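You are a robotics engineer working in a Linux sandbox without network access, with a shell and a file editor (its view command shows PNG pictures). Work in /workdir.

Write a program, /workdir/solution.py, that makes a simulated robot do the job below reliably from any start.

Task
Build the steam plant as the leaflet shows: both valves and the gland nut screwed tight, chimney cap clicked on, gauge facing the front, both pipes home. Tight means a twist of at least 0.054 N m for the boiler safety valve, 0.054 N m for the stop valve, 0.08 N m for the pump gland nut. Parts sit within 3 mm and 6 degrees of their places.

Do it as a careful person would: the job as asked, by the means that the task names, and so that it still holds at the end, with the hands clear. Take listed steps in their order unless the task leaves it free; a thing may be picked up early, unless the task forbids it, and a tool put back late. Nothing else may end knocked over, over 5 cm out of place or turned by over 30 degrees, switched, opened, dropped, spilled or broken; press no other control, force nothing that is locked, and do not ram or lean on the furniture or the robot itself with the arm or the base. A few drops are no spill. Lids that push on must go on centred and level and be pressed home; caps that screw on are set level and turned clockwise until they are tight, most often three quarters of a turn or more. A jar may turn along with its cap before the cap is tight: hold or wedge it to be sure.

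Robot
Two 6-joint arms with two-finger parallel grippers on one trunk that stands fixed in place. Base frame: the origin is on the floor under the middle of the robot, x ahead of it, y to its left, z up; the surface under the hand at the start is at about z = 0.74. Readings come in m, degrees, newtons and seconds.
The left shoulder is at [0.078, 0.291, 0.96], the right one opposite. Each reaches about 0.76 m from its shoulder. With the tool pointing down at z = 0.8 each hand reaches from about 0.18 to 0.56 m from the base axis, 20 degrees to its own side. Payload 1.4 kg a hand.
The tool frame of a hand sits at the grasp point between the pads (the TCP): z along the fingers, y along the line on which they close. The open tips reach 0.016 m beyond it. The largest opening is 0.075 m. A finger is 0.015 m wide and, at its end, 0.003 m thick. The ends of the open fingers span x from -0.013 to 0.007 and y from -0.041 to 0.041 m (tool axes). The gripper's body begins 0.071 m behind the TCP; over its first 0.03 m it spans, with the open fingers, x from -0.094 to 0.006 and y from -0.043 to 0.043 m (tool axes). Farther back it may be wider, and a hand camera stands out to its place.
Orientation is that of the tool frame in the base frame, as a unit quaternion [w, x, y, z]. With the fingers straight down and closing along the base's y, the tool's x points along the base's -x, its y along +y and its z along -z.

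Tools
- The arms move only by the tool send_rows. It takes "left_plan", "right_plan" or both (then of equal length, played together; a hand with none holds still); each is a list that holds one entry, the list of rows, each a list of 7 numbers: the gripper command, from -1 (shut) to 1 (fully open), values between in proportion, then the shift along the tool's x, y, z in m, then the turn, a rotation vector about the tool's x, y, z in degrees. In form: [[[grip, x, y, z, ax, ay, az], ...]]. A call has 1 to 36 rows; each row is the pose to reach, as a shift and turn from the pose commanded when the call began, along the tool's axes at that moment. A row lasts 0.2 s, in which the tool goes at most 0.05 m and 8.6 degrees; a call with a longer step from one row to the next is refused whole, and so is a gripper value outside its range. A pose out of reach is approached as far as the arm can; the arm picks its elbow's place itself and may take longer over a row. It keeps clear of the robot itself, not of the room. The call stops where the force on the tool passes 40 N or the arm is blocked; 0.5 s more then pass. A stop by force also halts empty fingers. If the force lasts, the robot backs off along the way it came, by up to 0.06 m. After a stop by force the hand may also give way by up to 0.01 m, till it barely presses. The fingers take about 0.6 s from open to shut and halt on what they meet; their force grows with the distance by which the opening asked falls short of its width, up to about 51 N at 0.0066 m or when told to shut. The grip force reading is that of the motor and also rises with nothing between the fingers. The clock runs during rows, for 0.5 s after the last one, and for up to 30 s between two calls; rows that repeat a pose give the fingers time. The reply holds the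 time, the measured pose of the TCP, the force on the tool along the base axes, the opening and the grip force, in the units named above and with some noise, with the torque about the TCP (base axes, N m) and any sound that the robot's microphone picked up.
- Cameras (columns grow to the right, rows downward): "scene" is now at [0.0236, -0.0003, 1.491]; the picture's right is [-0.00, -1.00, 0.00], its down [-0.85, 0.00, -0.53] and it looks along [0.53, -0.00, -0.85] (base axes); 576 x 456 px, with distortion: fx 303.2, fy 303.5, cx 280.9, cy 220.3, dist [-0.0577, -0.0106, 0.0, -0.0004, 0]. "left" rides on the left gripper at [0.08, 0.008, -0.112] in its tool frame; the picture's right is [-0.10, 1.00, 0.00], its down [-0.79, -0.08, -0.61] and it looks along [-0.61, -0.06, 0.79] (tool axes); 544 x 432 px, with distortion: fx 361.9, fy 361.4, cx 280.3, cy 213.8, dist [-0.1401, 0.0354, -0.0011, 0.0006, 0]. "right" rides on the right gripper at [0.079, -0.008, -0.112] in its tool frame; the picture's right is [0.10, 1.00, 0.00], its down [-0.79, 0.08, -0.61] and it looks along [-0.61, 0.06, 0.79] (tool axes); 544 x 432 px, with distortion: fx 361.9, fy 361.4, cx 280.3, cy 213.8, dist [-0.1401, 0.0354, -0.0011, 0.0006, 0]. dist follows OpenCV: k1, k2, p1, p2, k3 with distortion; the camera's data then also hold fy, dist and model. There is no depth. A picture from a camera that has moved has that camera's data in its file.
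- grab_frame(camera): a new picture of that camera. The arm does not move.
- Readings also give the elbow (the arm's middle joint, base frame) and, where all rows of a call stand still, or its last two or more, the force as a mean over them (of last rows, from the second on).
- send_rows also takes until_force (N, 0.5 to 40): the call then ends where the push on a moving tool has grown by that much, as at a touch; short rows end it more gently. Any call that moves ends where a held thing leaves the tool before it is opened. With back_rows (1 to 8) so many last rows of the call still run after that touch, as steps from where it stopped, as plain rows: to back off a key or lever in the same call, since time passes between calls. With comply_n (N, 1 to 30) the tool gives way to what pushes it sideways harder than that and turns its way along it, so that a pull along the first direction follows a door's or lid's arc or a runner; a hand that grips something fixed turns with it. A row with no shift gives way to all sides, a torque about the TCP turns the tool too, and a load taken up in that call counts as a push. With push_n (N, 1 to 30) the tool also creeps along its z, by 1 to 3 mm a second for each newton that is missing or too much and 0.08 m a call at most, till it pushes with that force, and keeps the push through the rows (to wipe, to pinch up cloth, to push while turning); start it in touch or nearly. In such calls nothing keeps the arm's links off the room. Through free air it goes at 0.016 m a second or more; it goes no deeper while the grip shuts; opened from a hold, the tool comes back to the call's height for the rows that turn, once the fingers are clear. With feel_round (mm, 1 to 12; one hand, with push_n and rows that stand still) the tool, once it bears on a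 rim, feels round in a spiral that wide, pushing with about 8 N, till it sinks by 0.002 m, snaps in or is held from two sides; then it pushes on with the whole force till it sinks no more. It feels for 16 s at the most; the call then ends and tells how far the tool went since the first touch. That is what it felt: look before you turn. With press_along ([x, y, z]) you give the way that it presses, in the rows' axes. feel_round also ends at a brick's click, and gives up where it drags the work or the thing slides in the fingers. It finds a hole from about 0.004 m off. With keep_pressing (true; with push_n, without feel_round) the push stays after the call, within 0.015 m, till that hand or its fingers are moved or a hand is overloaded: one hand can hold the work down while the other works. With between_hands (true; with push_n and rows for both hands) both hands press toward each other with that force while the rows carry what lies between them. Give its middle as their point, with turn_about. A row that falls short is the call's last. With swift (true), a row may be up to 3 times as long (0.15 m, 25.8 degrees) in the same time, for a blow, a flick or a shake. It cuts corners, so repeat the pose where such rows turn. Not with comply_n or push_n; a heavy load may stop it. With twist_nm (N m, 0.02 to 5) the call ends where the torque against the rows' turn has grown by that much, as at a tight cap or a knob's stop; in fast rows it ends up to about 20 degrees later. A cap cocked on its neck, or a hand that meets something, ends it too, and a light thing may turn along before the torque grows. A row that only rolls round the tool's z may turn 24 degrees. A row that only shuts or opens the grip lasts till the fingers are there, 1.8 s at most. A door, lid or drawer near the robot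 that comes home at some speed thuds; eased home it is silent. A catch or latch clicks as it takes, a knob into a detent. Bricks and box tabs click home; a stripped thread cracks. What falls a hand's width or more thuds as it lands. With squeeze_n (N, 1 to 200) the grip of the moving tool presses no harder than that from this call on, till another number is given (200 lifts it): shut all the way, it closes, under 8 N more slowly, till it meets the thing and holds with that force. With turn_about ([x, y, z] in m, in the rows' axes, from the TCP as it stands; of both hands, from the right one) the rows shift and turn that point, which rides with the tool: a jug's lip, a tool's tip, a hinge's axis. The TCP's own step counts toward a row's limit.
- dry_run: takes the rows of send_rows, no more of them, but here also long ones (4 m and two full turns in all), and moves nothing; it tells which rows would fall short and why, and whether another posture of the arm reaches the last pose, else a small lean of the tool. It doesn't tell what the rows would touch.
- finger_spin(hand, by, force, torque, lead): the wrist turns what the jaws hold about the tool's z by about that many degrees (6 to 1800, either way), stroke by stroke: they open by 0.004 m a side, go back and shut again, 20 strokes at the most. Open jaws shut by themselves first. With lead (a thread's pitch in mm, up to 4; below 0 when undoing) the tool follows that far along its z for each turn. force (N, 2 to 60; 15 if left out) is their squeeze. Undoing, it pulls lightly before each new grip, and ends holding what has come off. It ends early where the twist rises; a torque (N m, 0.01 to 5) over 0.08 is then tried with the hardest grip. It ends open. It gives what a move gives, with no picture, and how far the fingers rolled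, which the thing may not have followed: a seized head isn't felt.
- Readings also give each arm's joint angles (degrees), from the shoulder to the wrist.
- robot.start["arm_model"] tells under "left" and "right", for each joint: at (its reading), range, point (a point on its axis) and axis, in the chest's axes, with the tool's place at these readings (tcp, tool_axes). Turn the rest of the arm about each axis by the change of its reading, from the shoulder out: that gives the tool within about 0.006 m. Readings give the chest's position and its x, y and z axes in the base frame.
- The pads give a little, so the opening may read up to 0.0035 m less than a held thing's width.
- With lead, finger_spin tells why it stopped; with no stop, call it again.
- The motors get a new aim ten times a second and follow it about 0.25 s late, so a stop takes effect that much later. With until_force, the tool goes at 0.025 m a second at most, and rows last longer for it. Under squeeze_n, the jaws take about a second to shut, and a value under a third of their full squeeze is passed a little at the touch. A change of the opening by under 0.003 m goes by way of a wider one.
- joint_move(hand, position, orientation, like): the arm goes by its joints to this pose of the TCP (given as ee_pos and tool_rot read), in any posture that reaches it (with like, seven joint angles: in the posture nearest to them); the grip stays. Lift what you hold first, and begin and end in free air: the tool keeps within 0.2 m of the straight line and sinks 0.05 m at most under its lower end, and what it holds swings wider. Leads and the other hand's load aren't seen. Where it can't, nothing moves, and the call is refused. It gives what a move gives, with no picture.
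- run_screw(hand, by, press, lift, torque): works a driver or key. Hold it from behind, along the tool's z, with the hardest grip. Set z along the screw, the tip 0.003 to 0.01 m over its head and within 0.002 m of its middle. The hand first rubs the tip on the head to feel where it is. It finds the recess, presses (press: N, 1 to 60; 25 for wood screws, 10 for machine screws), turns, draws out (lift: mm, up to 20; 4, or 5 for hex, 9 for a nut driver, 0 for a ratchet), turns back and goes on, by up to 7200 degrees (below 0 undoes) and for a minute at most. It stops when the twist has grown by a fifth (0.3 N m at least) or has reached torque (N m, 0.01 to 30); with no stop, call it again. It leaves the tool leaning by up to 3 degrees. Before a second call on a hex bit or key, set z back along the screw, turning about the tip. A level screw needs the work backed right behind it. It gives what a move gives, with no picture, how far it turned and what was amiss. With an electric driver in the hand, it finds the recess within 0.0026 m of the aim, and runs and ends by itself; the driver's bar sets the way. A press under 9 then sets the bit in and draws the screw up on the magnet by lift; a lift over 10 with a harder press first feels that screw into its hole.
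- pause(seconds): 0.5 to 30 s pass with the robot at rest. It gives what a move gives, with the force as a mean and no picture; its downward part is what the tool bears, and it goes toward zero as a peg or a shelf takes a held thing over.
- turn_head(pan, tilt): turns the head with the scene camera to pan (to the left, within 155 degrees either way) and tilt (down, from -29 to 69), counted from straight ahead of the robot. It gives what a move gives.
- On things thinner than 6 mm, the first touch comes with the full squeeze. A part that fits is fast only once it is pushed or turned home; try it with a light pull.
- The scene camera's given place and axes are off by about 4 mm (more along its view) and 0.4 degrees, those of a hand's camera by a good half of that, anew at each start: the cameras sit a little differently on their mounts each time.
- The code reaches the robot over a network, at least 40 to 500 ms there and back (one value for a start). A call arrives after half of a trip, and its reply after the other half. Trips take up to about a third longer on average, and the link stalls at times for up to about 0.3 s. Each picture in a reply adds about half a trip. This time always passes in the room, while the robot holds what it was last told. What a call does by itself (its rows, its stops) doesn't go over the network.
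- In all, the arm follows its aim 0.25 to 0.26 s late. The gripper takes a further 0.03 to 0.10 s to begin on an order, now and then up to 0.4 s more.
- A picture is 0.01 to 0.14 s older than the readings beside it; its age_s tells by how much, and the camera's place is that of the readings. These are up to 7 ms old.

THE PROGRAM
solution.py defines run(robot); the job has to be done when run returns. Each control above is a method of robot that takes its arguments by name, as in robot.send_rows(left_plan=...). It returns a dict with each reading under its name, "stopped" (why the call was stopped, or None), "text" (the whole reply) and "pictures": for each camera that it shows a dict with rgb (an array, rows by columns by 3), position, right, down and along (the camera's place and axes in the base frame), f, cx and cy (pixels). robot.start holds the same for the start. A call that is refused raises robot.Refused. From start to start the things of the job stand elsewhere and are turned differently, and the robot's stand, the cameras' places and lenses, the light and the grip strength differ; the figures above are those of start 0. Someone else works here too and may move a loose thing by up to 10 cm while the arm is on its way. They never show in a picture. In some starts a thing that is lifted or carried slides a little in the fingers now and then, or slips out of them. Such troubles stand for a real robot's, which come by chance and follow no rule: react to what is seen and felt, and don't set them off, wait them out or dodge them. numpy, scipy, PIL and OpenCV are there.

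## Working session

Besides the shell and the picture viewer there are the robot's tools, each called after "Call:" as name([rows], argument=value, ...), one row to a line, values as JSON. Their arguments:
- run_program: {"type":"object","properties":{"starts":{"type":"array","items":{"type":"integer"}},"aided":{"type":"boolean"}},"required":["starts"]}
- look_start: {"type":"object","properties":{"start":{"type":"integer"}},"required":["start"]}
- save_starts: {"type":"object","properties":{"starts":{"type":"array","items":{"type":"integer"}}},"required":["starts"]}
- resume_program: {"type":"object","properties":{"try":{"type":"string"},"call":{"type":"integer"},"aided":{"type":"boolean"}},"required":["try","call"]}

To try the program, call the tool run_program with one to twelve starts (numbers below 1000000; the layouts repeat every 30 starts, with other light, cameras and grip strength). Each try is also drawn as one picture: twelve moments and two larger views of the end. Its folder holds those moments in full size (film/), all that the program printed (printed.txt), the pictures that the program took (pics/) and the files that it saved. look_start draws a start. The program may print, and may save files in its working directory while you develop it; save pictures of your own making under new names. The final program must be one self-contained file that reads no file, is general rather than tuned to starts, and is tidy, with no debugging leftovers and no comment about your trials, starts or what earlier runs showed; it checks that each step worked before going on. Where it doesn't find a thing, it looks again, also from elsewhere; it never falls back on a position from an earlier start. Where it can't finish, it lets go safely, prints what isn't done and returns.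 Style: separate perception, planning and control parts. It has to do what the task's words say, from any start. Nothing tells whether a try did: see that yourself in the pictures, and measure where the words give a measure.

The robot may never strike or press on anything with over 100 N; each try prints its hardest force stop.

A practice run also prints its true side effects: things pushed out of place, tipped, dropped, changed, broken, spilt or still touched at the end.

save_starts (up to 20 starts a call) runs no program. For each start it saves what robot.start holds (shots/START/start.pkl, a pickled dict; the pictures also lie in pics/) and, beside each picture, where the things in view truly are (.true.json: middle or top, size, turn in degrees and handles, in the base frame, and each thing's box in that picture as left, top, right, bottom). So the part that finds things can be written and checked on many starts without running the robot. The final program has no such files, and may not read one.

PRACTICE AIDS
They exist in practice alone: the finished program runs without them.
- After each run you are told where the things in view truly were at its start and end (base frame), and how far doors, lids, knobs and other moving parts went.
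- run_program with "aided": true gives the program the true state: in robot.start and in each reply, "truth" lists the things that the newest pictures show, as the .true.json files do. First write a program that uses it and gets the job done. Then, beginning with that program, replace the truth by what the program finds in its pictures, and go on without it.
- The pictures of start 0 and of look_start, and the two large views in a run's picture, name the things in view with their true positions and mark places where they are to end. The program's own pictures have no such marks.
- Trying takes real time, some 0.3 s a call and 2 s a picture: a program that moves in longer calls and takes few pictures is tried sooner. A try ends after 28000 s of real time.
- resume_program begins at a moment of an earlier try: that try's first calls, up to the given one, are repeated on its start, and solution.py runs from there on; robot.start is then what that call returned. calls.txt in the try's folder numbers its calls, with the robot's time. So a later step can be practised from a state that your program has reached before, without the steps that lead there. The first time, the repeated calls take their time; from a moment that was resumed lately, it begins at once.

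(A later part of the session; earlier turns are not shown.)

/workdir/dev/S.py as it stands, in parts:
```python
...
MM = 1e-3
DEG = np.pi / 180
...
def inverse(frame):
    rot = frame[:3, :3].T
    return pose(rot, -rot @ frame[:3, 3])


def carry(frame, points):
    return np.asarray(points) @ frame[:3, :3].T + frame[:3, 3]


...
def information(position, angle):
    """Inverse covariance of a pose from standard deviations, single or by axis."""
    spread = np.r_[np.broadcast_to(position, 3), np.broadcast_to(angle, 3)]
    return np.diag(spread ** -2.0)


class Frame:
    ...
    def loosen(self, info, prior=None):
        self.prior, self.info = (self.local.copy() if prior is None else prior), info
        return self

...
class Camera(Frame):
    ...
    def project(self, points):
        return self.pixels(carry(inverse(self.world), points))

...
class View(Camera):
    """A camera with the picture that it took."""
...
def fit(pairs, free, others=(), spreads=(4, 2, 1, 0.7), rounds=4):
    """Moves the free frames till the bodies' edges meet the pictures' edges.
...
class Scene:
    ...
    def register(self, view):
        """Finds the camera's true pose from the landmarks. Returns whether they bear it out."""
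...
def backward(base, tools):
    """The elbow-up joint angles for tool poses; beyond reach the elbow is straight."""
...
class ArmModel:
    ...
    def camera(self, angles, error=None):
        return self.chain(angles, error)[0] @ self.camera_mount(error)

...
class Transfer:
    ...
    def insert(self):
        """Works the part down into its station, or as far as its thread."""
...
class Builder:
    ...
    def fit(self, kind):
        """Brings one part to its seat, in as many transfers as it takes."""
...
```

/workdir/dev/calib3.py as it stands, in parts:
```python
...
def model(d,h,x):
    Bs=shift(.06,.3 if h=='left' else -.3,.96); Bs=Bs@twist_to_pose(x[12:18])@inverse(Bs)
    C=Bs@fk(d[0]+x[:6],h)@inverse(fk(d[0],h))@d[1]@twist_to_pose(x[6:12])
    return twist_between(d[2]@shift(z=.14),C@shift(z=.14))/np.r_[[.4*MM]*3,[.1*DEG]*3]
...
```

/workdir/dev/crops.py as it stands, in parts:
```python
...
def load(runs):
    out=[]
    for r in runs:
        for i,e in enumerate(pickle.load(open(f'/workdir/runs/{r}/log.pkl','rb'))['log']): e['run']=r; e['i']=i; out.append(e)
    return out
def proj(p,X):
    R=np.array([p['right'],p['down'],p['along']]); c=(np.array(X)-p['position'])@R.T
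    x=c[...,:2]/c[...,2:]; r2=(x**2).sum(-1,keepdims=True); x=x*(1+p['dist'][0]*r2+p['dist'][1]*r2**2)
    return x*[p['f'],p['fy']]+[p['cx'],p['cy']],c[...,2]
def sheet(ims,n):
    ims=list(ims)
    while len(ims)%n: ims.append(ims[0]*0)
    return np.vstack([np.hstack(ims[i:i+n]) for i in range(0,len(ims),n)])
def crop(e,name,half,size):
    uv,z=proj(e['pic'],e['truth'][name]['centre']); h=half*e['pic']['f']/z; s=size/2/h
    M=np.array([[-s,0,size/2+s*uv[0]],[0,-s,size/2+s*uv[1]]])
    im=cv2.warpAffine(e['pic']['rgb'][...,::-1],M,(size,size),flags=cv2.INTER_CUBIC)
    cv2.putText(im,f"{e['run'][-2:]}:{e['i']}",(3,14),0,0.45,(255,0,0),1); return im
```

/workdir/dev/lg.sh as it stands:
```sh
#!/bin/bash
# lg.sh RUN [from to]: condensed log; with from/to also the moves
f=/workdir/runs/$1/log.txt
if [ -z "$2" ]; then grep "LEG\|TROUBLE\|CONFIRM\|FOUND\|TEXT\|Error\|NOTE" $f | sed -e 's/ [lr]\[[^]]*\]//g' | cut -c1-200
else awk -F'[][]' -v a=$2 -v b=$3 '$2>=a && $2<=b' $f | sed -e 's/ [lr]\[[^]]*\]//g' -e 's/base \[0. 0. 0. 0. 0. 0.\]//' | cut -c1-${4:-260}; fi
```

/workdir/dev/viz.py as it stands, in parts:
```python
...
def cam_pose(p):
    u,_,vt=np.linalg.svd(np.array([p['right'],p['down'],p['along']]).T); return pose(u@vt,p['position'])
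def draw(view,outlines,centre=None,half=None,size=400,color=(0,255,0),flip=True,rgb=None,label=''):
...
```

```bash
cd /workdir; dev/lg.sh 022_start39 38 57 220; dev/lg.sh 022_start39 128 190 220
```

```text
[38] === LEG tank right final pick 0@-169 put 0@55 width 50 
[39] 14 r gap 62.0 F[-3. -2. -1.] tcp-part[-0.7 -1. 86.4] 
[40] sight tank q 1.08 moved [0.1 0.1 -0.1]
[41] 3 r gap 62.0 F[1. 1. 1.] tcp-part[1.8 -0.8 32.1] 
[42] sight tank q 1.06 moved [-0. 0.1 -0.1]
[43] 2 r gap 62.0 F[0. -0. 1.] tcp-part[2.9 1.7 20.2] 
[44] 2 r gap 62.0 F[-1. -1. 1.] tcp-part[-2.7 -1.1 16.2] 
[45] 2 r gap 62.0 F[-0. -0. -1.] tcp-part[-2.2 -0.2 18.] 
[46] 2 r gap 62.0 F[-0. 1. -0.] tcp-part[0.2 0.5 20.] 
[47] 3 r gap 62.0 F[0. -1. 0.] tcp-part[0.2 0.3 8.3] 
[48] 2 r gap 62.0 F[1. 1. 1.] tcp-part[0.7 0.6 1.3] 
[49] 2 r gap 62.0 F[-1. -1. 0.] tcp-part[-1.1 -0.8 -2.] 
[50] 2 r gap 62.0 F[-0. -0. -0.] tcp-part[-1.1 -0.7 -1.8] 
[51] 2 r gap 62.0 F[0. -0. 0.] tcp-part[-0.6 0.3 -0.1] 
[52] 1 r gap 49.3 F[0. -0. 0.] tcp-part[0.5 -0.2 0.2] 
[53] 3 r gap 49.3 F[-0. 1. -2.] off[-42.9 -182.8 3.8] rot[0.2 0. 93.1] 
[54] 14 l gap 75.0 F[4. -1. -1.] 
[55] 22 r gap 2.9 F[-6. -3. -0.] off[0.2 -0.8 28.3] rot[-0.4 -0.2 0.3] 
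[55] TROUBLE the tank has left the jaws TRUE [0.484, -0.002, 0.792] yaw -96.0 tilt 6 z [0.756, 0.829] 
[55] END calls 55 pics 19 sim 92s real 63s waiting 48s cpu 16s 
[56] 2 r gap 2.9 F[0. -0. 0.] off[0.4 -0.8 28.8] rot[-0.6 -0.2 0.4] 
[57] 1 r gap 61.4 F[-3. -2. -0.] tcp-part[0.8 1. 0.3] 
[128] CONFIRM pump True q 0.79 base q [0.94, 0.9] [-0.1 -0.2 -0. -0.1 0. -0.3] TRUE [0.47, 0.059, 0.793] yaw -90.0 tilt 0 z [0.757, 0.83]
[128] END calls 128 pics 42 sim 209s real 178s waiting 154s cpu 25s 
[128] === LEG strainer right final pick 10@-4 put 10@45 width 18 
[129] 11 r gap 29.9 F[3. -1. 0.] tcp-part[-17.2 -2.3 88.8] 
[130] sight strainer q 0.89 moved [0.5 0.6 -0.]
[131] 4 r gap 29.9 F[-1. -0. 1.] tcp-part[-6.1 0.8 29.2] 
[132] sight strainer q 0.82 moved [-0.1 0.1 0.4]
[133] 2 r gap 29.9 F[-3. 0. 0.] tcp-part[-4.7 1.8 18.9] 
[134] 2 r gap 29.9 F[-1. -1. 1.] tcp-part[-2. 1.1 5.2] 
[135] 2 r gap 29.9 F[-0. 0. 0.] tcp-part[-0.1 1.3 -0.4] 
[136] 2 r gap 29.9 F[-0. 0. -0.] tcp-part[-0.4 0.3 -1.3] 
[137] 1 r gap 16.5 F[-0. 0. 1.] tcp-part[-0.3 0.3 -1.3] 
[138] 3 r gap 16.5 F[0. -1. -2.] off[-62.3 -309.1 -4.] rot[-0.3 -0.1 -46.3] 
[139] 5 l gap 75.0 F[-1. 2. -1.] 
[140] 17 r gap 16.5 F[-3. -2. -1.] off[-1.9 0.2 67.9] rot[-0. 0. -0.3] 
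[142] measure strainer q 0.74 in hand [-0.3 0.5 0.4] [1.9 -0.1 -0.9] base [-0.1 -0. -0.1 0.1 0.2 0.1] [0.8, 0.78] r gap 16.5 F[-3. -2. -1.] off[-1.1 -0.2 67.8] rot[-1.7 -1.4 0.1] TRUE [0.469, -0.028, 0.85] yaw 69.0 tilt 
[143] 2 r gap 16.5 F[-2. -1. -1.] off[0.6 -0.7 56.3] rot[-0.2 0.1 0.] 
[144] 4 r gap 16.5 F[1. 1. 0.] off[2. 0.2 15.4] rot[-0.1 -0.1 0.] 
[145] 2 r gap 16.5 F[0. -0. -0.] off[1.8 0.4 12.2] rot[0.1 -0.1 -0.] 
[146] 2 r gap 16.5 F[6. 4. -1.] off[-0.1 0.9 8.2] rot[0. -0.1 0.2] 
[147] 3 r gap 16.5 F[1. 1. 1.] off[-0.3 1.1 5.4] rot[0.1 -0.1 0.2] 
[148] 20 r gap 16.5 F[-3. -2. 0.] off[-0.4 -0.1 0.5] rot[-0. 0.3 0.3] 
[149] 9 r gap 16.5 F[3. 2. 5.] off[-0.2 0.4 0.3] rot[0.1 0.1 0.1] 
[151] measure strainer q 0.60 in hand [-0.3 0.1 0.8] [-0.1 -1.4 0.] base [0.4 -0. -0. -0. -0.5 -0.3] [0.72, 0.74] r gap 16.5 F[3. 2. 5.] off[1.2 1.7 0.1] rot[1.6 -1.1 0.1] TRUE [0.47, -0.028, 0.783] yaw 70.0 tilt 0 z [0.
[152] 9 r gap 16.5 F[0. 1. 4.] off[0.8 1.3 0.3] rot[0.4 0. -0.1] 
[154] measure strainer q 0.58 in hand [-0.2 0. 0.4] [0. -0.4 -0.] base [-0. 0.1 -0.1 0.1 0.1 0.1] [0.72, 0.75] r gap 16.5 F[0. 1. 4.] off[1.6 2. -0.] rot[0.8 -0.3 -0.1] TRUE [0.471, -0.028, 0.783] yaw 70.0 tilt 1 z [0.76
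[155] 20 r gap 16.5 F[-2. -1. 0.] off[1.7 1.2 0.] rot[0.8 -0.7 0.3] 
[156] 9 r gap 16.5 F[2. 0. 5.] off[1.8 1.6 -0.1] rot[0.4 -0.1 0.2] 
[158] measure strainer q 0.59 in hand [-0.2 0. 0.4] [0.2 -0.4 -0.] base [0. 0. -0. 0. 0. -0.] [0.73, 0.75] r gap 16.5 F[2. 0. 5.] off[1.8 1.9 -0.3] rot[0.5 -0.4 0.4] TRUE [0.47, -0.028, 0.783] yaw 70.0 tilt 2 z [0.761, 0
[159] 4 r gap 16.5 F[-1. -0. -1.] off[0.4 0.4 12.] rot[0.2 0.1 0.] 
[160] 2 r gap 16.5 F[2. 0. 0.] off[0.7 1.2 11.3] rot[0.4 -0.1 0.1] 
[161] 2 r gap 16.5 F[-1. -1. -1.] off[0.9 0.8 10.9] rot[0.3 -0.2 0.1] 
[162] 2 r gap 16.5 F[-5. -4. 0.] off[1.3 1.4 9.3] rot[-0. -0.1 0.2] 
[163] 3 r gap 16.5 F[1. 1. 1.] off[1.7 1.4 4.7] rot[0.3 -0. 0.1] 
[164] 20 r gap 16.5 F[2. 2. 2.] off[1.4 1.5 0.6] rot[0.2 -0.2 0.2] 
[165] 9 r gap 16.5 F[-0. -0. 5.] off[1.7 1.2 -0.4] rot[0.3 -0.3 0.1] 
[167] measure strainer q 0.62 in hand [-0.2 0. 0.4] [-0.1 -0.5 0.] base [0.1 -0.3 -0.1 -0.1 -0. 0.] [0.73, 0.74] r gap 16.5 F[-0. -0. 5.] off[2. 2.4 -0.6] rot[0.8 -0.5 0.2] TRUE [0.47, -0.028, 0.783] yaw 70.0 tilt 2 z [0
[168] 20 r gap 16.5 F[-3. -2. 0.] off[1.9 1.8 -0.2] rot[0.6 -0.6 0.4] 
[170] measure strainer q 0.61 in hand [-0.1 0. 0.2] [-0.4 0. 0.1] base [-0. -0.1 -0. 0.1 0. -0.1] [0.74, 0.75] r gap 16.5 F[-3. -2. 0.] off[1.9 2.4 -0.7] rot[1. -0.2 0.4] TRUE [0.47, -0.028, 0.783] yaw 70.0 tilt 2 z [0.7
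[171] 20 r gap 16.5 F[3. 1. 2.] off[2.1 2.3 -0.6] rot[1.1 -0.8 0.5] 
[173] measure strainer q 0.65 in hand [-0.1 -0. 0.2] [-0.1 -0.2 0.1] base [0.1 -0. 0. 0. -0.1 -0.1] [0.73, 0.75] r gap 16.5 F[3. 1. 2.] off[2. 2.6 -1.] rot[1.3 -0.8 0.3] TRUE [0.47, -0.028, 0.783] yaw 70.0 tilt 1 z [0.76
[174] 3 r gap 16.5 F[-5. -4. -0.] off[0.9 0.9 12.9] rot[-0. -0. 0.1] 
[175] 2 r gap 16.5 F[-3. -0. 0.] off[2.5 0.1 11.2] rot[0.2 -0.4 -0.1] 
[176] 2 r gap 16.5 F[2. 1. 2.] off[1.3 0.6 11.2] rot[0.3 -0.3 -0.] 
[177] 2 r gap 16.5 F[-1. -1. 1.] off[0.8 1.1 11.1] rot[0.3 -0.3 0.1] 
[178] 3 r gap 16.5 F[-0. -0. 2.] off[1.1 0.7 10.8] rot[0.3 -0.3 0.] 
[179] 20 r gap 16.5 F[-4. -2. -0.] off[0.5 3.5 -0.7] rot[0.5 -0. 0.6] 
[181] measure strainer q 0.63 in hand [-0.3 0. 0.5] [-0.1 -0.4 0.] base [-0. -0. 0. -0. 0.1 0.1] [0.74, 0.74] r gap 16.5 F[-4. -2. -0.] off[2.2 3.1 -1.] rot[0.8 -0.3 0.4] TRUE [0.47, -0.028, 0.784] yaw 70.0 tilt 2 z [0.7
[182] 20 r gap 16.5 F[-0. -0. 0.] off[3.9 1.7 -1.] rot[1.1 -0.8 0.1] 
[184] measure strainer q 0.66 in hand [-0.1 0. 0.3] [-0.1 -0.4 0.] base [0. -0. 0. 0. -0. -0.1] [0.74, 0.77] r gap 16.5 F[-0. -0. 0.] off[2.7 3.2 -1.5] rot[1.3 -1. 0.4] TRUE [0.47, -0.028, 0.783] yaw 70.0 tilt 1 z [0.761
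[185] 20 r gap 16.5 F[-2. -1. 2.] off[2. 2.8 -2.] rot[1.5 -0.9 0.4] 
[187] measure strainer q 0.67 in hand [-0. -0. 0.1] [-0.2 -0.2 0.1] base [-0. -0. -0. -0. 0. 0.] [0.74, 0.75] r gap 16.5 F[-2. -1. 2.] off[2.7 3.3 -1.6] rot[1.8 -1. 0.4] TRUE [0.47, -0.029, 0.783] yaw 70.0 tilt 1 z [0.76
[187] TROUBLE the strainer does not go in TRUE [0.47, -0.029, 0.783] yaw 70.0 tilt 1 z [0.761, 0.805] 
[187] END calls 187 pics 64 sim 298s real 350s waiting 321s cpu 30s 
[188] 6 r gap 16.5 F[6. 3. 0.] off[1.1 2.7 69.9] rot[1.8 -0.8 0.6] 
[188] === LEG strainer right [0.34 -0.19 0.75] pick 8@57 put 6@27 width 18 
[189] 6 l gap 75.0 F[-1. 2. 0.] 
[190] 11 r gap 16.5 F[3. 1. -1.] off[2.8 0.7 13.3] rot[0.2 -0.2 0.2] 
```

View /workdir/runs/022_start39/m/187_strainer.jpg

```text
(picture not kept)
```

```bash
cd /workdir; dev/lg.sh 022_start39 0 8 120; dev/lg.sh 022_start39 425 499 170 | grep -v "^\[[0-9]*\] [0-9] l gap" ; dev/lg.sh 022_start39 527 598 190
```

```text
[1] 9 l gap 0.0 F[2. 1. 1.] 
[2] 12 r gap 0.0 F[1. -1. 1.] 
[5] 6 l gap 0.0 F[-2. -1. -1.] 
[7] 9 l gap 0.0 F[-2. 3. -3.]
[425] CONFIRM strainer True q 0.73 base q [0.85] [-1.5 -0.1 1. 0.3 2.4 -0.] TRUE [0.47, -0.028, 0.783] yaw 82.0 tilt 0 z [0.761, 0.805]
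[425] END calls 425 pics 141 sim 672s real 930s waiting 876s cpu 57s 
[425] === LEG gland nut left final pick 10@-49 put 10@-15 width 23 
[426] 17 r gap 24.4 F[1. -1. 0.] 
[427] 18 l gap 35.0 F[-4. 6. -1.] tcp-part[-12.8 12. 88.1] 
[428] sight gland nut q 1.17 moved [0. -0.7 -0.6]
[430] sight gland nut q 1.17 moved [-0.2 0.3 0.3]
[439] 2 r gap 24.4 F[1. -1. 1.] 
[440] 12 l gap 22.7 F[-1. -1. 0.] off[0. -0.5 23.5] rot[-0.1 -0.3 -0.2] 
[441] measure gland nut q 0.80 in hand [0.6 0.7 1.] [-0.2 0.7 -0.2] base [0.2 -0.3 0.7 -0.1 0.1 -0.3] [0.78] l gap 22.7 F[-1. -1. 0.] off[-1.7 -0.1 22.] rot[0.1 0.3 -0.2]
[445] 20 l gap 22.7 F[-1. -0. 1.] off[0.9 1.3 7.5] rot[-0. 0.2 0.5] 
[446] measure gland nut q 0.75 in hand [0. 0. 0.1] [0. -0.1 -0.] base [0.3 0.1 -0.1 -0. -0.1 -0.1] [0.77] l gap 22.7 F[-1. -0. 1.] off[1.5 1.8 7.3] rot[0. 0.1 0.7] TRUE [
[447] 20 l gap 22.7 F[0. 0. 1.] off[0.7 0.1 7.3] rot[0.1 -0.2 0.4] 
[448] measure gland nut q 0.74 in hand [-0. -0. 0.1] [0.1 -0. -0.] base [0.1 -0. 0.1 0. 0.1 0.2] [0.78] l gap 22.7 F[0. 0. 1.] off[1.2 0.9 7.2] rot[0.1 -0.2 0.6] TRUE [0.
[449] 20 l gap 22.7 F[4. -2. 4.] off[0.4 1.3 3.8] rot[0.4 0.3 0.8] 
[450] measure gland nut q 0.82 in hand [0. -0. -0.] [-0. 0.1 0.] base [-0.1 -0.2 0. 0. 0.2 -0.1] [0.75] l gap 22.7 F[4. -2. 4.] off[-0.2 -0. 3.2] rot[0.1 0.6 0.6] TRUE [0
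[452] 13 l gap 23.1 F[2. -2. 2.] off[0.7 0.5 2.4] rot[-0.3 0.3 -95.2] 
[452] stroke end [0.05 0.03 0.02] lag [-1. -0.3 0.9] 
[455] 26 l gap 35.2 F[3. -2. 0.] off[1.4 -2. 1.4] rot[-0.4 -0.3 95.7] 
[458] 25 l gap 23.3 F[-5. 1. -0.] off[-0.1 0.7 2.3] rot[-0.4 0.1 -95.2] 
[458] stroke end [0. 0.02 0.05] lag [-0.5 0.1 0.8] 
[461] 26 l gap 35.2 F[5. -3. 1.] off[0.4 -1. 2.9] rot[-0.1 -0.4 95.8] 
[463] 25 l gap 23.3 F[2. -2. -1.] off[-0.1 -0.2 1.2] rot[-0.3 0.4 -95.3] 
[463] stroke end [0. -0.06 0.06] lag [-0.2 0.1 0.7] 
[466] 26 l gap 35.4 F[-2. 1. -1.] off[-1.1 -1.4 1.1] rot[0.2 -0.5 95.8] 
[468] 25 l gap 23.3 F[-3. 1. 0.] off[0.5 1.4 -0.8] rot[-0.6 0.3 -95.5] 
[468] stroke end [0.03 -0.01 0.05] lag [-0.4 0.3 0.5] 
[471] 26 l gap 35.2 F[3. -2. -1.] off[0.6 -0.9 2.1] rot[-0.1 -0.7 96.] 
[473] 25 l gap 23.5 F[1. -1. 1.] off[-0.1 -0.5 0.8] rot[-0.5 0.3 -95.6] 
[473] stroke end [0.01 -0.07 0.03] lag [-0.4 0.2 0.4] 
[476] 26 l gap 35.4 F[-3. 2. -0.] off[-0.1 -2.6 0.4] rot[-0.1 -0.7 95.9] 
[479] 25 l gap 23.3 F[3. -2. 0.] off[0.2 0.6 -0.5] rot[-0.6 0. -95.6] 
[479] stroke end [0.02 0.06 0.06] lag [-0.6 0.2 0.4] 
[482] 26 l gap 35.2 F[3. -2. 0.] off[1.8 -0.9 1.] rot[-0.1 -0.6 96.] 
[488] 25 l gap 23.3 F[-0. 2. -0.] off[0.4 3.5 0.6] rot[0.5 0.4 -95.] 
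[488] stroke end [-0.02 0.05 0.14] lag [0.3 -0.3 1.] 
[491] 26 l gap 35.2 F[0. -0. 1.] off[0.2 -1.3 -0.1] rot[-0.2 -0.4 95.7] 
[494] measure gland nut q 0.80 in hand [2.9 0. 1.2] [-0.2 1.1 0.1] base [0. -0. -0.4 -0.1 -0.1 -0.5] [0.72] l gap 23.3 F[5. -3. 2.] off[-0.4 -0.1 0.3] rot[0. 0.7 41.2] TR
[499] CONFIRM gland nut True q 0.83 base q [0.75] [-0.3 -0.5 0.5 -0.2 0.9 0.] TRUE [0.47, 0.059, 0.831] yaw 162.0 tilt 0 z [0.823, 0.839]
[499] END calls 499 pics 149 sim 834s real 1111s waiting 1053s cpu 59s 
[499] === LEG lid right final pick 15@3 put 0@-123 width 14 
[527] CONFIRM lid True q 0.77 base q [0.82, 0.78] [0.5 -0.3 0.6 -0.1 0.6 0.] TRUE [0.469, -0.028, 0.821] yaw -89.0 tilt 0 z [0.808, 0.835]
[527] END calls 527 pics 157 sim 873s real 1163s waiting 1103s cpu 62s 
[527] === LEG ram right [0.36 -0.26 0.75] pick 2@37 put 5@120 width 22 
[528] 17 l gap 75.0 F[-1. -2. -3.] 
[529] 16 r gap 34.5 F[2. 2. -0.] tcp-part[-2.2 -1.6 93.3] 
[530] sight ram q 1.12 moved [-1.2 1.5 0.1]
[531] 4 r gap 34.5 F[0. 0. 1.] tcp-part[-0.6 -1.1 26.9] 
[532] sight ram q 1.02 moved [0.1 0.1 -0.1]
[533] 2 r gap 34.5 F[0. -0. 1.] tcp-part[-2.1 -1.1 18.3] 
[534] 2 r gap 34.5 F[-1. -1. 1.] tcp-part[-0.8 -0.6 7.] 
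[535] 2 r gap 34.5 F[-0. 0. 0.] tcp-part[-1. 0.5 -0.1] 
[536] 1 r gap 22.2 F[1. 1. 1.] tcp-part[-1. 0.5 -0.5] 
[537] 3 r gap 22.2 F[0. -0. -2.] off[-42.8 287.8 16.6] rot[-1.7 -9.9 97.2] 
[538] 21 l gap 75.0 F[-1. 0. -2.] 
[539] 22 r gap 22.2 F[0. -0. -0.] off[-0.9 -0. 13.6] rot[-0.3 0.1 0.4] 
[541] measure ram q 0.80 in hand [0.6 0.9 -1.8] [-0.5 0.2 1.5] base r gap 22.2 F[0. -0. -0.] off[-2.7 0.3 15.] rot[0.1 -0.1 -0.9] TRUE [0.343, -0.229, 0.773] yaw -150.0 tilt 86 z [0.755, 0.7
[542] 14 r gap 22.2 F[-1. -0. 1.] off[0.3 0.3 0.4] rot[-0. 0.4 -0.2] 
[543] 2 r gap 22.2 F[0. 0. 0.] off[0.1 -0.2 0.5] rot[-0.1 0.4 -0.3] 
[544] 1 r gap 34.1 F[-1. 0. 0.] tcp-part[0.1 -0.2 -1.9] 
[545] 3 r gap 34.1 F[1. 0. -1.] tcp-part[1.4 -2.5 29.7] 
[546] 3 r gap 34.1 F[-1. -0. -1.] tcp-part[3.6 -7.5 86.7] 
[546] END calls 546 pics 161 sim 909s real 1199s waiting 1137s cpu 64s 
[546] === LEG ram left final pick 55@-60 put 30@-91 width 22 
[547] 20 l gap 33.9 F[0. 0. 2.] tcp-part[-36.2 65.9 50.7] 
[548] sight ram q 1.11 moved [-1.3 -0.7 -0.5]
[549] TEXT ['left hand out of reach, approached as far as the arm can: row 2 (row 2: the arm would meet the other arm; short by 0.004 m and 0.0 degrees)'] 
[549] TROUBLE in send the left arm fell short: out of reach 
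[549] TROUBLE the left arm fell short: out of reach TRUE [0.346, -0.23, 0.758] yaw -149.0 tilt 85 z [0.74, 0.776] 
[549] END calls 549 pics 162 sim 916s real 1205s waiting 1142s cpu 65s 
[549] === LEG ram right final pick 44@-62 put 40@44 width 22 
[550] TEXT ['left hand out of reach, approached as far as the arm can: row 1 (row 1: the arm would meet the other arm; short by 0.011 m and 1.0 degrees)'] 
[550] TROUBLE in send the left arm fell short: out of reach 
[550] TROUBLE no clear path for the right arm TRUE [0.346, -0.23, 0.758] yaw -149.0 tilt 85 z [0.74, 0.776] 
[550] END calls 550 pics 162 sim 917s real 1206s waiting 1143s cpu 65s 
[550] === LEG ram right final pick 14@-62 put 70@44 width 22 
[551] 25 l gap 33.9 F[-4. -1. -3.] 
[552] 24 r gap 34.1 F[-0. -1. 1.] tcp-part[-10.3 20.9 86.3] 
[553] sight ram q 0.84 moved [3. 0.8 0.9]
[554] 3 r gap 34.1 F[-2. -1. -0.] tcp-part[-5.3 5.2 27.7] 
[555] sight ram q 0.75 moved [0.5 -0.4 1.8]
[556] 2 r gap 34.1 F[-0. -0. 0.] tcp-part[-1.4 2.3 18.7] 
[557] 2 r gap 34.1 F[-0. -0. 1.] tcp-part[1.5 1.9 7.2] 
[558] 2 r gap 34.1 F[0. 0. 0.] tcp-part[0.4 -0.6 0.2] 
[559] 1 r gap 22.0 F[0. 1. 2.] tcp-part[0.1 -0.2 0.1] 
[560] 3 r gap 22.0 F[-0. 0. -1.] off[-100.4 -324.2 -3.9] rot[-85.8 10.8 62.7] 
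[561] 16 l gap 74.8 F[-2. 1. -1.] 
[562] 30 r gap 22.0 F[-1. -1. 1.] off[-4.2 -5.3 73.] rot[-1.1 0.9 -0.1] 
[564] measure ram q 0.81 in hand [-2.1 -0.1 4.5] [-0.3 3.8 1.8] base [-0.4 -0. -0.2 0.1 0. 0.3] [0.0, 0.74] r gap 22.0 F[-1. -1. 1.] off[-4.7 -4. 74.6] rot[-2.4 4.9 -0.5] TRUE [0.469, 0.056,
[565] 3 r gap 22.0 F[0. 1. -0.] off[1.8 0.7 76.3] rot[0.2 -0.1 0.] 
[566] 2 r gap 22.0 F[-0. -0. 0.] off[1.1 0.5 71.] rot[0.2 -0.1 -0.] 
[567] 2 r gap 22.0 F[0. 0. 1.] off[0.7 0.7 70.5] rot[0. -0.2 -0.1] 
[568] 3 r gap 22.0 F[0. 0. 1.] off[-0.9 -1.2 65.3] rot[-0.4 0.3 -0.1] 
[569] 20 r gap 22.0 F[0. 0. 0.] off[-4.4 -2.1 58.5] rot[-0.7 1. -0.] 
[571] measure ram q 0.80 in hand [-0.4 0. 0.3] [-0. 0.1 -0.] base [0.3 0.2 0.4 1.9 1.3 -0.] [0.0, 0.75] r gap 22.0 F[0. 0. 0.] off[-2.7 -2.3 57.5] rot[-1.8 3.1 -0.2] TRUE [0.467, 0.057, 0.87
[572] 20 r gap 22.0 F[-0. -1. 0.] off[-2.7 -2.6 46.9] rot[-1.1 1.4 0.1] 
[574] measure ram q 0.79 in hand [0.3 -0. 0.] [0. -0.4 0.] base [0.2 -0.1 0. 0. -0.1 0.1] [0.78, 0.76] r gap 22.0 F[-0. -1. 0.] off[-2.3 -1.9 46.9] rot[-0.7 1.1 0.1] TRUE [0.466, 0.056, 0.86
[575] 20 r gap 22.0 F[0. 0. 0.] off[-1.5 -1.8 36.7] rot[-1.2 1.5 -0.1] 
[576] 21 r gap 22.0 F[-0. -0. 7.] off[3.8 4.1 12.5] rot[1.3 -1.3 -0.1] 
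[578] measure ram q 0.61 in hand [0.6 0. -1.] [-0. 1.6 0.2] base [-0.4 -0.2 -0.5 -1.9 -1.2 0.9] [0.63, 0.71] r gap 22.0 F[-0. -0. 7.] off[1.8 1.1 11.6] rot[1.1 -2. -0.] TRUE [0.469, 0.059, 0
[579] 12 r gap 22.0 F[-3. -2. 8.] off[2.8 2.7 11.7] rot[0.9 -1.2 0.] 
[581] measure ram q 0.60 in hand [-0.5 0. -0.3] [-0. 2. -0.1] base [-0.1 0.1 0. -0.3 -0.2 -0.5] [0.63, 0.71] r gap 22.0 F[-3. -2. 8.] off[0.7 0.2 11.9] rot[-0.3 0. 0.] TRUE [0.471, 0.06, 0.8
[582] 12 r gap 22.0 F[-3. -3. 9.] off[3. 1.9 12.] rot[0.9 -1.3 0.2] 
[584] measure ram q 0.74 in hand [-1. 0. 0.5] [-0. 1.9 0.3] base [-0.2 0.2 -0.1 -0.2 -0. 0.2] [0.83, 0.71] r gap 22.0 F[-3. -3. 9.] off[1.2 1. 15.2] rot[0.5 -0.4 0.3] TRUE [0.471, 0.06, 0.83
[585] 14 r gap 22.0 F[-3. -3. 8.] off[5. 3.1 15.3] rot[1.4 -1.9 -0.6] 
[587] measure ram q 0.76 in hand [-1.5 0. 0.5] [-0.1 3.9 0.] base [-0.1 0. -0.1 -0.6 -0.3 0.2] [0.72, 0.75] r gap 22.0 F[-3. -3. 8.] off[0.2 -0.4 15.3] rot[-0.8 0.5 -0.9] TRUE [0.472, 0.061,
[588] 14 r gap 22.0 F[-4. -4. 7.] off[4.9 2.2 15.4] rot[1.6 -2. -0.6] 
[590] measure ram q 0.76 in hand [-0.3 -0. -0.8] [-0. 2.7 0.1] base [0.1 0.2 0. -0.2 -0.3 -0.2] [0.72, 0.77] r gap 22.0 F[-4. -4. 7.] off[1.2 0.5 15.3] rot[-0.2 -0.2 -0.4] TRUE [0.473, 0.061
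[591] 14 r gap 22.0 F[-6. -5. 13.] off[1.1 2. 14.5] rot[1. -1.3 0.2] 
[593] measure ram q 0.77 in hand [-0.4 -0. -0.1] [-0. 2. -0.] base [-0.1 0.3 0. 0.4 0.2 -0.1] [0.71, 0.78] r gap 22.0 F[-6. -5. 13.] off[0. -0.6 15.4] rot[-0.9 0.7 0.1] TRUE [0.472, 0.061, 0
[594] 14 r gap 22.0 F[-12. -9. 27.] off[0.3 0.1 17.9] rot[-0.2 -0.5 -0.] 
[596] measure ram q 0.65 in hand [-0.4 -0. 0.3] [-0. 0.6 0.2] base [-0.2 0.3 -0.6 0.6 0.6 -0.2] [0.57, 0.69] r gap 22.0 F[-12. -9. 27.] off[-0. -0.9 17.4] rot[-1. 0.7 -0.4] TRUE [0.471, 0.06
[596] TROUBLE the ram does not go in TRUE [0.471, 0.06, 0.833] yaw 146.0 tilt 0 z [0.79, 0.876] 
[596] END calls 596 pics 184 sim 996s real 1333s waiting 1265s cpu 70s 
[597] 9 r gap 22.0 F[1. 0. -3.] off[1.7 1. 84.3] rot[-0.9 0.3 -0.6] 
[598] 23 r gap 75.0 F[-6. -3. -1.] off[-121.6 8.7 94.] rot[-1.7 90.1 -34.2] 
```

View /workdir/runs/022_start39/m/596_ram.jpg

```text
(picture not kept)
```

```bash
cd /workdir; dev/lg.sh 022_start39 333 352 200; cat dev/viz.py dev/det.py dev/mkscenes.py dev/crops.py; ls /tmp/scene*.pkl | wc -l; ls runs; ls runs/022_start39/pics | head -5
```

```text
[333] 21 l gap 75.0 F[-1. 3. 1.] 
[334] 12 r gap 16.5 F[4. 4. 1.] off[0.1 1. 70.4] rot[0.1 -0.1 0.1] 
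[336] measure strainer q 0.72 in hand [1.3 -0.3 -2.9] [-0.8 2.5 0.4] base [-0. 0.1 -0.1 -0. -0.1 -0.1] [0.81, 0.83] r gap 16.5 F[4. 4. 1.] off[-2.6 5.9 72.5] rot[2.9 0.1 -0.1] TRUE [0.467, -0.023, 0.8
[337] 2 r gap 16.5 F[-5. -3. -2.] off[-1.2 -0.9 57.3] rot[-0.2 0.2 -0.2] 
[338] 4 r gap 16.5 F[1. 1. 1.] off[-0.1 -0.1 14.4] rot[0.2 -0.1 -0.] 
[339] 2 r gap 16.5 F[0. 1. 1.] off[-0.5 0.5 9.8] rot[0.3 0.1 -0.] 
[340] 3 r gap 16.5 F[1. 1. -0.] off[-1.3 0.5 3.7] rot[0.3 0.1 0.] 
[341] 20 r gap 16.5 F[0. 0. 0.] off[-1. -0.1 0.6] rot[-0.1 0.4 0.5] 
[342] 9 r gap 16.5 F[5. 4. 5.] off[-0.7 0.5 0.2] rot[0.2 -0.2 0.1] 
[344] measure strainer q 0.62 in hand [-0.1 0.2 0.6] [0. -1.5 -0.1] base [0. 0.3 0.1 0.1 0.1 0.1] [0.8, 0.82] r gap 16.5 F[5. 4. 5.] off[0.5 -1.8 0.5] rot[-1.4 -0.6 -0.] TRUE [0.47, -0.028, 0.783] yaw
[345] 9 r gap 16.5 F[-2. -1. 5.] off[0.2 -1.6 0.3] rot[-0.2 -0.3 0.4] 
[347] measure strainer q 0.68 in hand [-0.2 0. 0.5] [-0.5 -0.6 0.1] base [0.1 0.1 -0. -0.1 -0. 0.] [0.8, 0.82] r gap 16.5 F[-2. -1. 5.] off[1.2 -2.2 0.3] rot[-0.7 -1.1 0.5] TRUE [0.47, -0.029, 0.783] 
[348] 9 r gap 16.5 F[1. 1. 6.] off[0.9 -1.1 0.6] rot[-0.3 -0.5 0.1] 
[350] measure strainer q 0.66 in hand [-0.3 -0. 0.6] [-0.6 -0.2 0.1] base [-0. 0.1 -0. 0. 0. 0.] [0.8, 0.82] r gap 16.5 F[1. 1. 6.] off[1.7 -2.1 -0.1] rot[-0.4 -1. -0.1] TRUE [0.47, -0.028, 0.783] yaw
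[351] 3 r gap 16.5 F[-1. -1. -0.] off[-0.2 -2.1 8.5] rot[-0.5 -0.3 -0.] 
[352] 2 r gap 16.5 F[-2. -2. 0.] off[0.6 -1.5 8.8] rot[-0.4 -0.4 -0.] 
import os; os.environ.setdefault('OPENBLAS_NUM_THREADS','1')
from S import *
import S
from crops import load,sheet
np.set_printoptions(precision=2,suppress=True,linewidth=200)
NAMES={'gas burner':'burner','firebox':'firebox','upright boiler':'boiler','tall chimney':'chimney','small boiler gauge':'gauge','feed pump':'pump','pump ram':'ram','copper feed tank':'tank','water strainer':'strainer','feed tank lid':'lid','wide copper pipe':'wide_pipe','narrow copper pipe':'narrow_pipe','boiler safety valve':'safety_valve','stop valve':'stop_valve','copper chimney cap':'cap','pump gland nut':'nut'}
def cam_pose(p):
    u,_,vt=np.linalg.svd(np.array([p['right'],p['down'],p['along']]).T); return pose(u@vt,p['position'])
def draw(view,outlines,centre=None,half=None,size=400,color=(0,255,0),flip=True,rgb=None,label=''):
    if centre is None: uv=view.size/2; s=size/view.size[0]; shape=(size,int(size*view.size[1]/view.size[0]))
    else:
        uv=view.project(centre); z=carry(inverse(view.world),centre)[2]; s=size/2/(half*view.focal[0]/z); shape=(size,size)
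    if flip: s=-s
    M=np.array([[s,0,shape[0]/2-s*uv[0]],[0,s,shape[1]/2-s*uv[1]]])
    src=np.uint8(view.image.clip(0,255)) if rgb is None else rgb
    im=cv2.warpAffine(np.ascontiguousarray(src[...,::-1]),M,shape,flags=cv2.INTER_CUBIC)
    for o in outlines:
        if not len(o): continue
        o.place()
        for p,r in zip(o.pixels@M[:,:2].T+M[:,2],o.rim):
            cv2.circle(im,(int(p[0]*16),int(p[1]*16)),8,color if r else (255,255,0),-1,cv2.LINE_AA,4)
    cv2.putText(im,label,(3,14),0,0.45,(255,0,0),1)
    return im
def truth_pose(t,shape):
    R=rotation(UP*t['yaw']*DEG); return pose(R,np.array(t['centre'])-R@shape.middle)
from replay import *
from label import to_world
ORDER='boiler,firebox,tank,pump,wide pipe,narrow pipe,lid,chimney,ram,gauge,burner,strainer,cap,gland nut,stop valve,safety valve'.split(',')
TN={v.replace('_',' ').replace('nut','gland nut'):k for k,v in NAMES.items()}
def bbox_c(b): p=carry(b.world,b.shape.hull); return (p.min(0)+p.max(0))/2
if __name__=='__main__':
  for s in sys.argv[1:]:
    r,rig,sc,vs=survey(f'/workdir/runs/010_start{s}/rec.pkl'); W=to_world(r,sc); t0=time.time()
    F=Finder(sc,vs,(.2,-.56),(.86,.68)); line=f'{s} vol {time.time()-t0:.1f}'; ims=[]
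    for n in ORDER:
        t0=time.time(); b=F.find(KINDS[n]); q=b and b.quality; t=r['truth'].get(TN[n])
        if b is None: line+=f' | {n} NONE'; continue
        sc.parts[n]=b; F.exclude(b); e=np.linalg.norm(carry(W,t['centre'])-carry(b.world,b.shape.middle))*1e3 if t else -1; tilt=np.arccos(b.world[2,2])/DEG
        k=KINDS[n].symmetry; ye=wrap((heading(b.world[:3,0])-t['yaw']*DEG)*k)/k/DEG if t and k and tilt<45 else 0
        bad=e>2.5 or e<0 or abs(tilt-t['tilt'])>4 or abs(ye)>3 or q<.7
        line+=f" | {n} {q:.2f} {time.time()-t0:.1f}s"+(f" !!e{e:.1f} t{tilt:.0f}/{t and t['tilt']} y{ye:.0f}" if bad else '')
        if bad:
            for v in best_views(vs,b,[],2): ims.append(draw(v,[Outline(v,b)],b.middle,b.shape.radius*1.5,200,label=f'{s} {n}'))
    print(line,flush=True)
    if ims: cv2.imwrite(f'/tmp/det{s}.png',sheet(ims,8))
from det import *
for s in sys.argv[1:]:
    r,rig,sc,vs=survey(f'/workdir/runs/010_start{s}/rec.pkl'); F=Finder(sc,vs,(.2,-.56),(.86,.68))
    for n in ORDER: b=F.find(KINDS[n]); sc.parts[n]=b; F.exclude(b)
    pickle.dump((sc,[h.model for h in rig.hands]),open(f'/tmp/scene{s}.pkl','wb'))
import cv2,numpy as np,pickle,sys
def load(runs):
    out=[]
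    for r in runs:
        for i,e in enumerate(pickle.load(open(f'/workdir/runs/{r}/log.pkl','rb'))['log']): e['run']=r; e['i']=i; out.append(e)
    return out
def proj(p,X):
    R=np.array([p['right'],p['down'],p['along']]); c=(np.array(X)-p['position'])@R.T
    x=c[...,:2]/c[...,2:]; r2=(x**2).sum(-1,keepdims=True); x=x*(1+p['dist'][0]*r2+p['dist'][1]*r2**2)
    return x*[p['f'],p['fy']]+[p['cx'],p['cy']],c[...,2]
def sheet(ims,n):
    ims=list(ims)
    while len(ims)%n: ims.append(ims[0]*0)
    return np.vstack([np.hstack(ims[i:i+n]) for i in range(0,len(ims),n)])
def crop(e,name,half,size):
    uv,z=proj(e['pic'],e['truth'][name]['centre']); h=half*e['pic']['f']/z; s=size/2/h
    M=np.array([[-s,0,size/2+s*uv[0]],[0,-s,size/2+s*uv[1]]])
    im=cv2.warpAffine(e['pic']['rgb'][...,::-1],M,(size,size),flags=cv2.INTER_CUBIC)
    cv2.putText(im,f"{e['run'][-2:]}:{e['i']}",(3,14),0,0.45,(255,0,0),1); return im
12
002_start1
004_start0
005_start12
005_start25
005_start9
006_start9
007_start9
008_start15
008_start16
008_start21
008_start24
009_start0
009_start16
010_start1
010_start10
010_start12
010_start15
010_start2
010_start20
010_start21
010_start24
010_start29
010_start3
010_start8
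010_start9
011_start0
011_start5
012_start9
013_start9
014_start9
015_start9
016_start9
017_start9
018_start9
019_start39
019_start9
020_start39
020_start69
021_start9
022_start39
022_start69
000_left.json
000_left.png
000_right.json
000_right.png
000_scene.json
```

```bash
cd /workdir; ls runs/022_start39/pics | grep png | sed -n 18,50p | tr '\n' ' '; cat > /tmp/a.py <<'E'
import sys; sys.path.insert(0,'/workdir/dev')
from viz import *
import crops
L=load(['008_start15','008_start16','008_start21','008_start24'])
ims=[]
for n in ('copper feed tank','water strainer'):
  c=[]
  for e in L:
    if n in e['truth']:
        uv,z=crops.proj(e['pic'],e['truth'][n]['centre'])
        d=np.array(e['pic']['position'])-e['truth'][n]['centre']
        if 40<uv[0]<500 and 40<uv[1]<390 and z>0 and z<.3 and (d[2]/np.linalg.norm(d)>.88 if 'tank' in n else e['truth'][n].get('tilt',0)>45): c.append((z,e))
  c.sort(key=lambda x:x[0]); ims+=[crops.crop(e,n,.04,260) for z,e in c[:6]]
cv2.imwrite('/tmp/a.png',sheet(ims,6))
E
python3 /tmp/a.py
```

```text
041_right.png 045_scene.png 047_scene.png 050_right.png 052_right.png 076_left.png 079_left.png 083_right.png 085_right.png 089_scene.png 092_right.png 094_right.png 103_right.png 104_left.png 110_right.png 111_left.png 115_right.png 116_left.png 121_right.png 122_left.png 125_right.png 127_right.png 136_right.png 137_left.png 147_right.png 148_left.png 153_right.png 154_left.png 156_right.png 159_right.png 169_right.png 170_left.png 179_right.png 
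```

View /tmp/a.png

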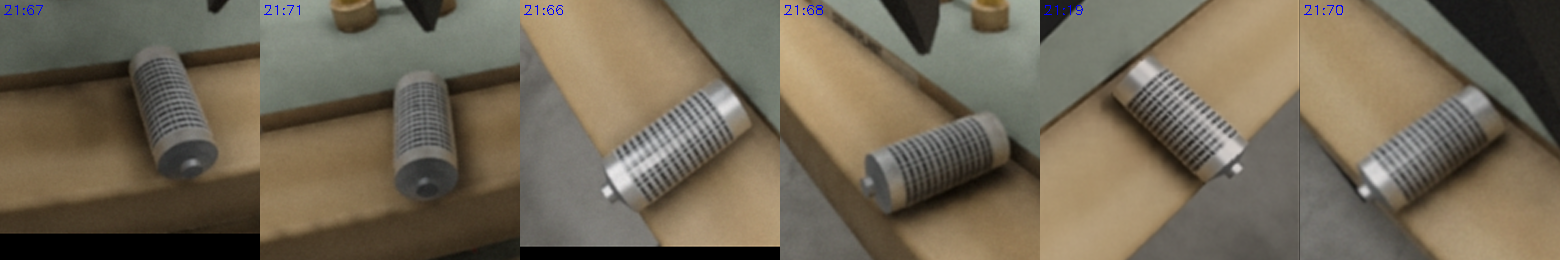

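```bash
cd /workdir; cat > /tmp/a.py <<'E'
import sys,json; sys.path.insert(0,'/workdir/dev')
from viz import *
import crops
ims=[]
for n,c in (('050_right',None),('052_right',None),('076_left',[.482,0,.77]),('083_right',[.482,0,.77]),('092_right',[.482,0,.77]),('121_right',[.47,-.028,.77]),('122_left',[.47,-.028,.77])):
    f='/workdir/runs/022_start39/pics/'+n; im=cv2.imread(f+'.png'); ims.append(cv2.resize(im,(400,318)))
cv2.imwrite('/tmp/a.png',sheet(ims,4))
E
python3 /tmp/a.py
```

```text
(no output)
```

View /tmp/a.png

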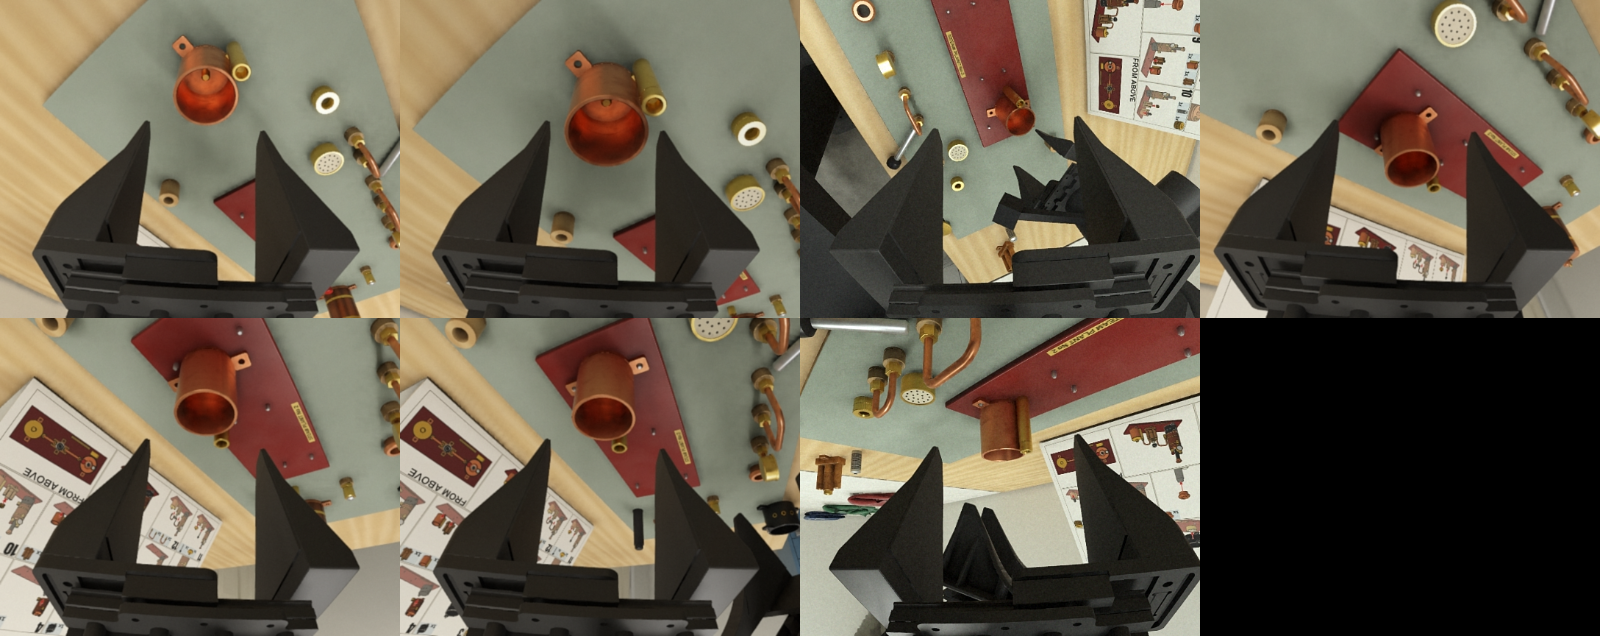

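```bash
cd /workdir; cat > /tmp/a.py <<'E'
import sys,json; sys.path.insert(0,'/workdir/dev')
from viz import *
B,k=pickle.load(open('/workdir/runs/022_start39/m/ck38.pkl','rb')) if (pickle:=__import__('pickle')) else 0
sc=B.scene; t=sc.parts['tank']; ims=[]
for n in ('050_right','052_right'):
    f='/workdir/runs/022_start39/pics/'+n; p=json.load(open(f+'.json')); p['rgb']=cv2.imread(f+'.png')[...,::-1]
    if n[2]=='0': print(p.keys())
    h=B.rig.hands[1]; tool=cam_pose(p)@inverse(h.model.mount); ang=backward(h.model.base,tool)
    v=View(p,h.model.camera(ang)).loosen(information(3*MM,1*DEG)); v.screens=[]; sc.register(v); fit([(v,t)],[v.loosen(information(2*MM,.5*DEG))],[])
    im=draw(v,[],carry(t.world,[0,0,.012]),.02,600)
    uv=v.project(carry(t.world,[0,0,.012])); z=carry(inverse(v.world),carry(t.world,[0,0,.012]))[2]; s=-300/(.02*v.focal[0]/z)
    for hgt in (4,8,12,16,20):
        q=(v.project(carry(t.world,[0,0,hgt*MM]))-uv)*s+300; cv2.circle(im,tuple(np.int32(q)),2,(0,255,0),-1); cv2.putText(im,str(hgt),tuple(np.int32(q+[90,4])),0,.4,(255,255,255))
    ims.append(im)
cv2.imwrite('/tmp/a.png',sheet(ims,2))
E
python3 /tmp/a.py
```

```text
dict_keys(['position', 'right', 'down', 'along', 'f', 'cx', 'cy', 'fy', 'dist', 'model', 'age_s', 'rgb'])
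```

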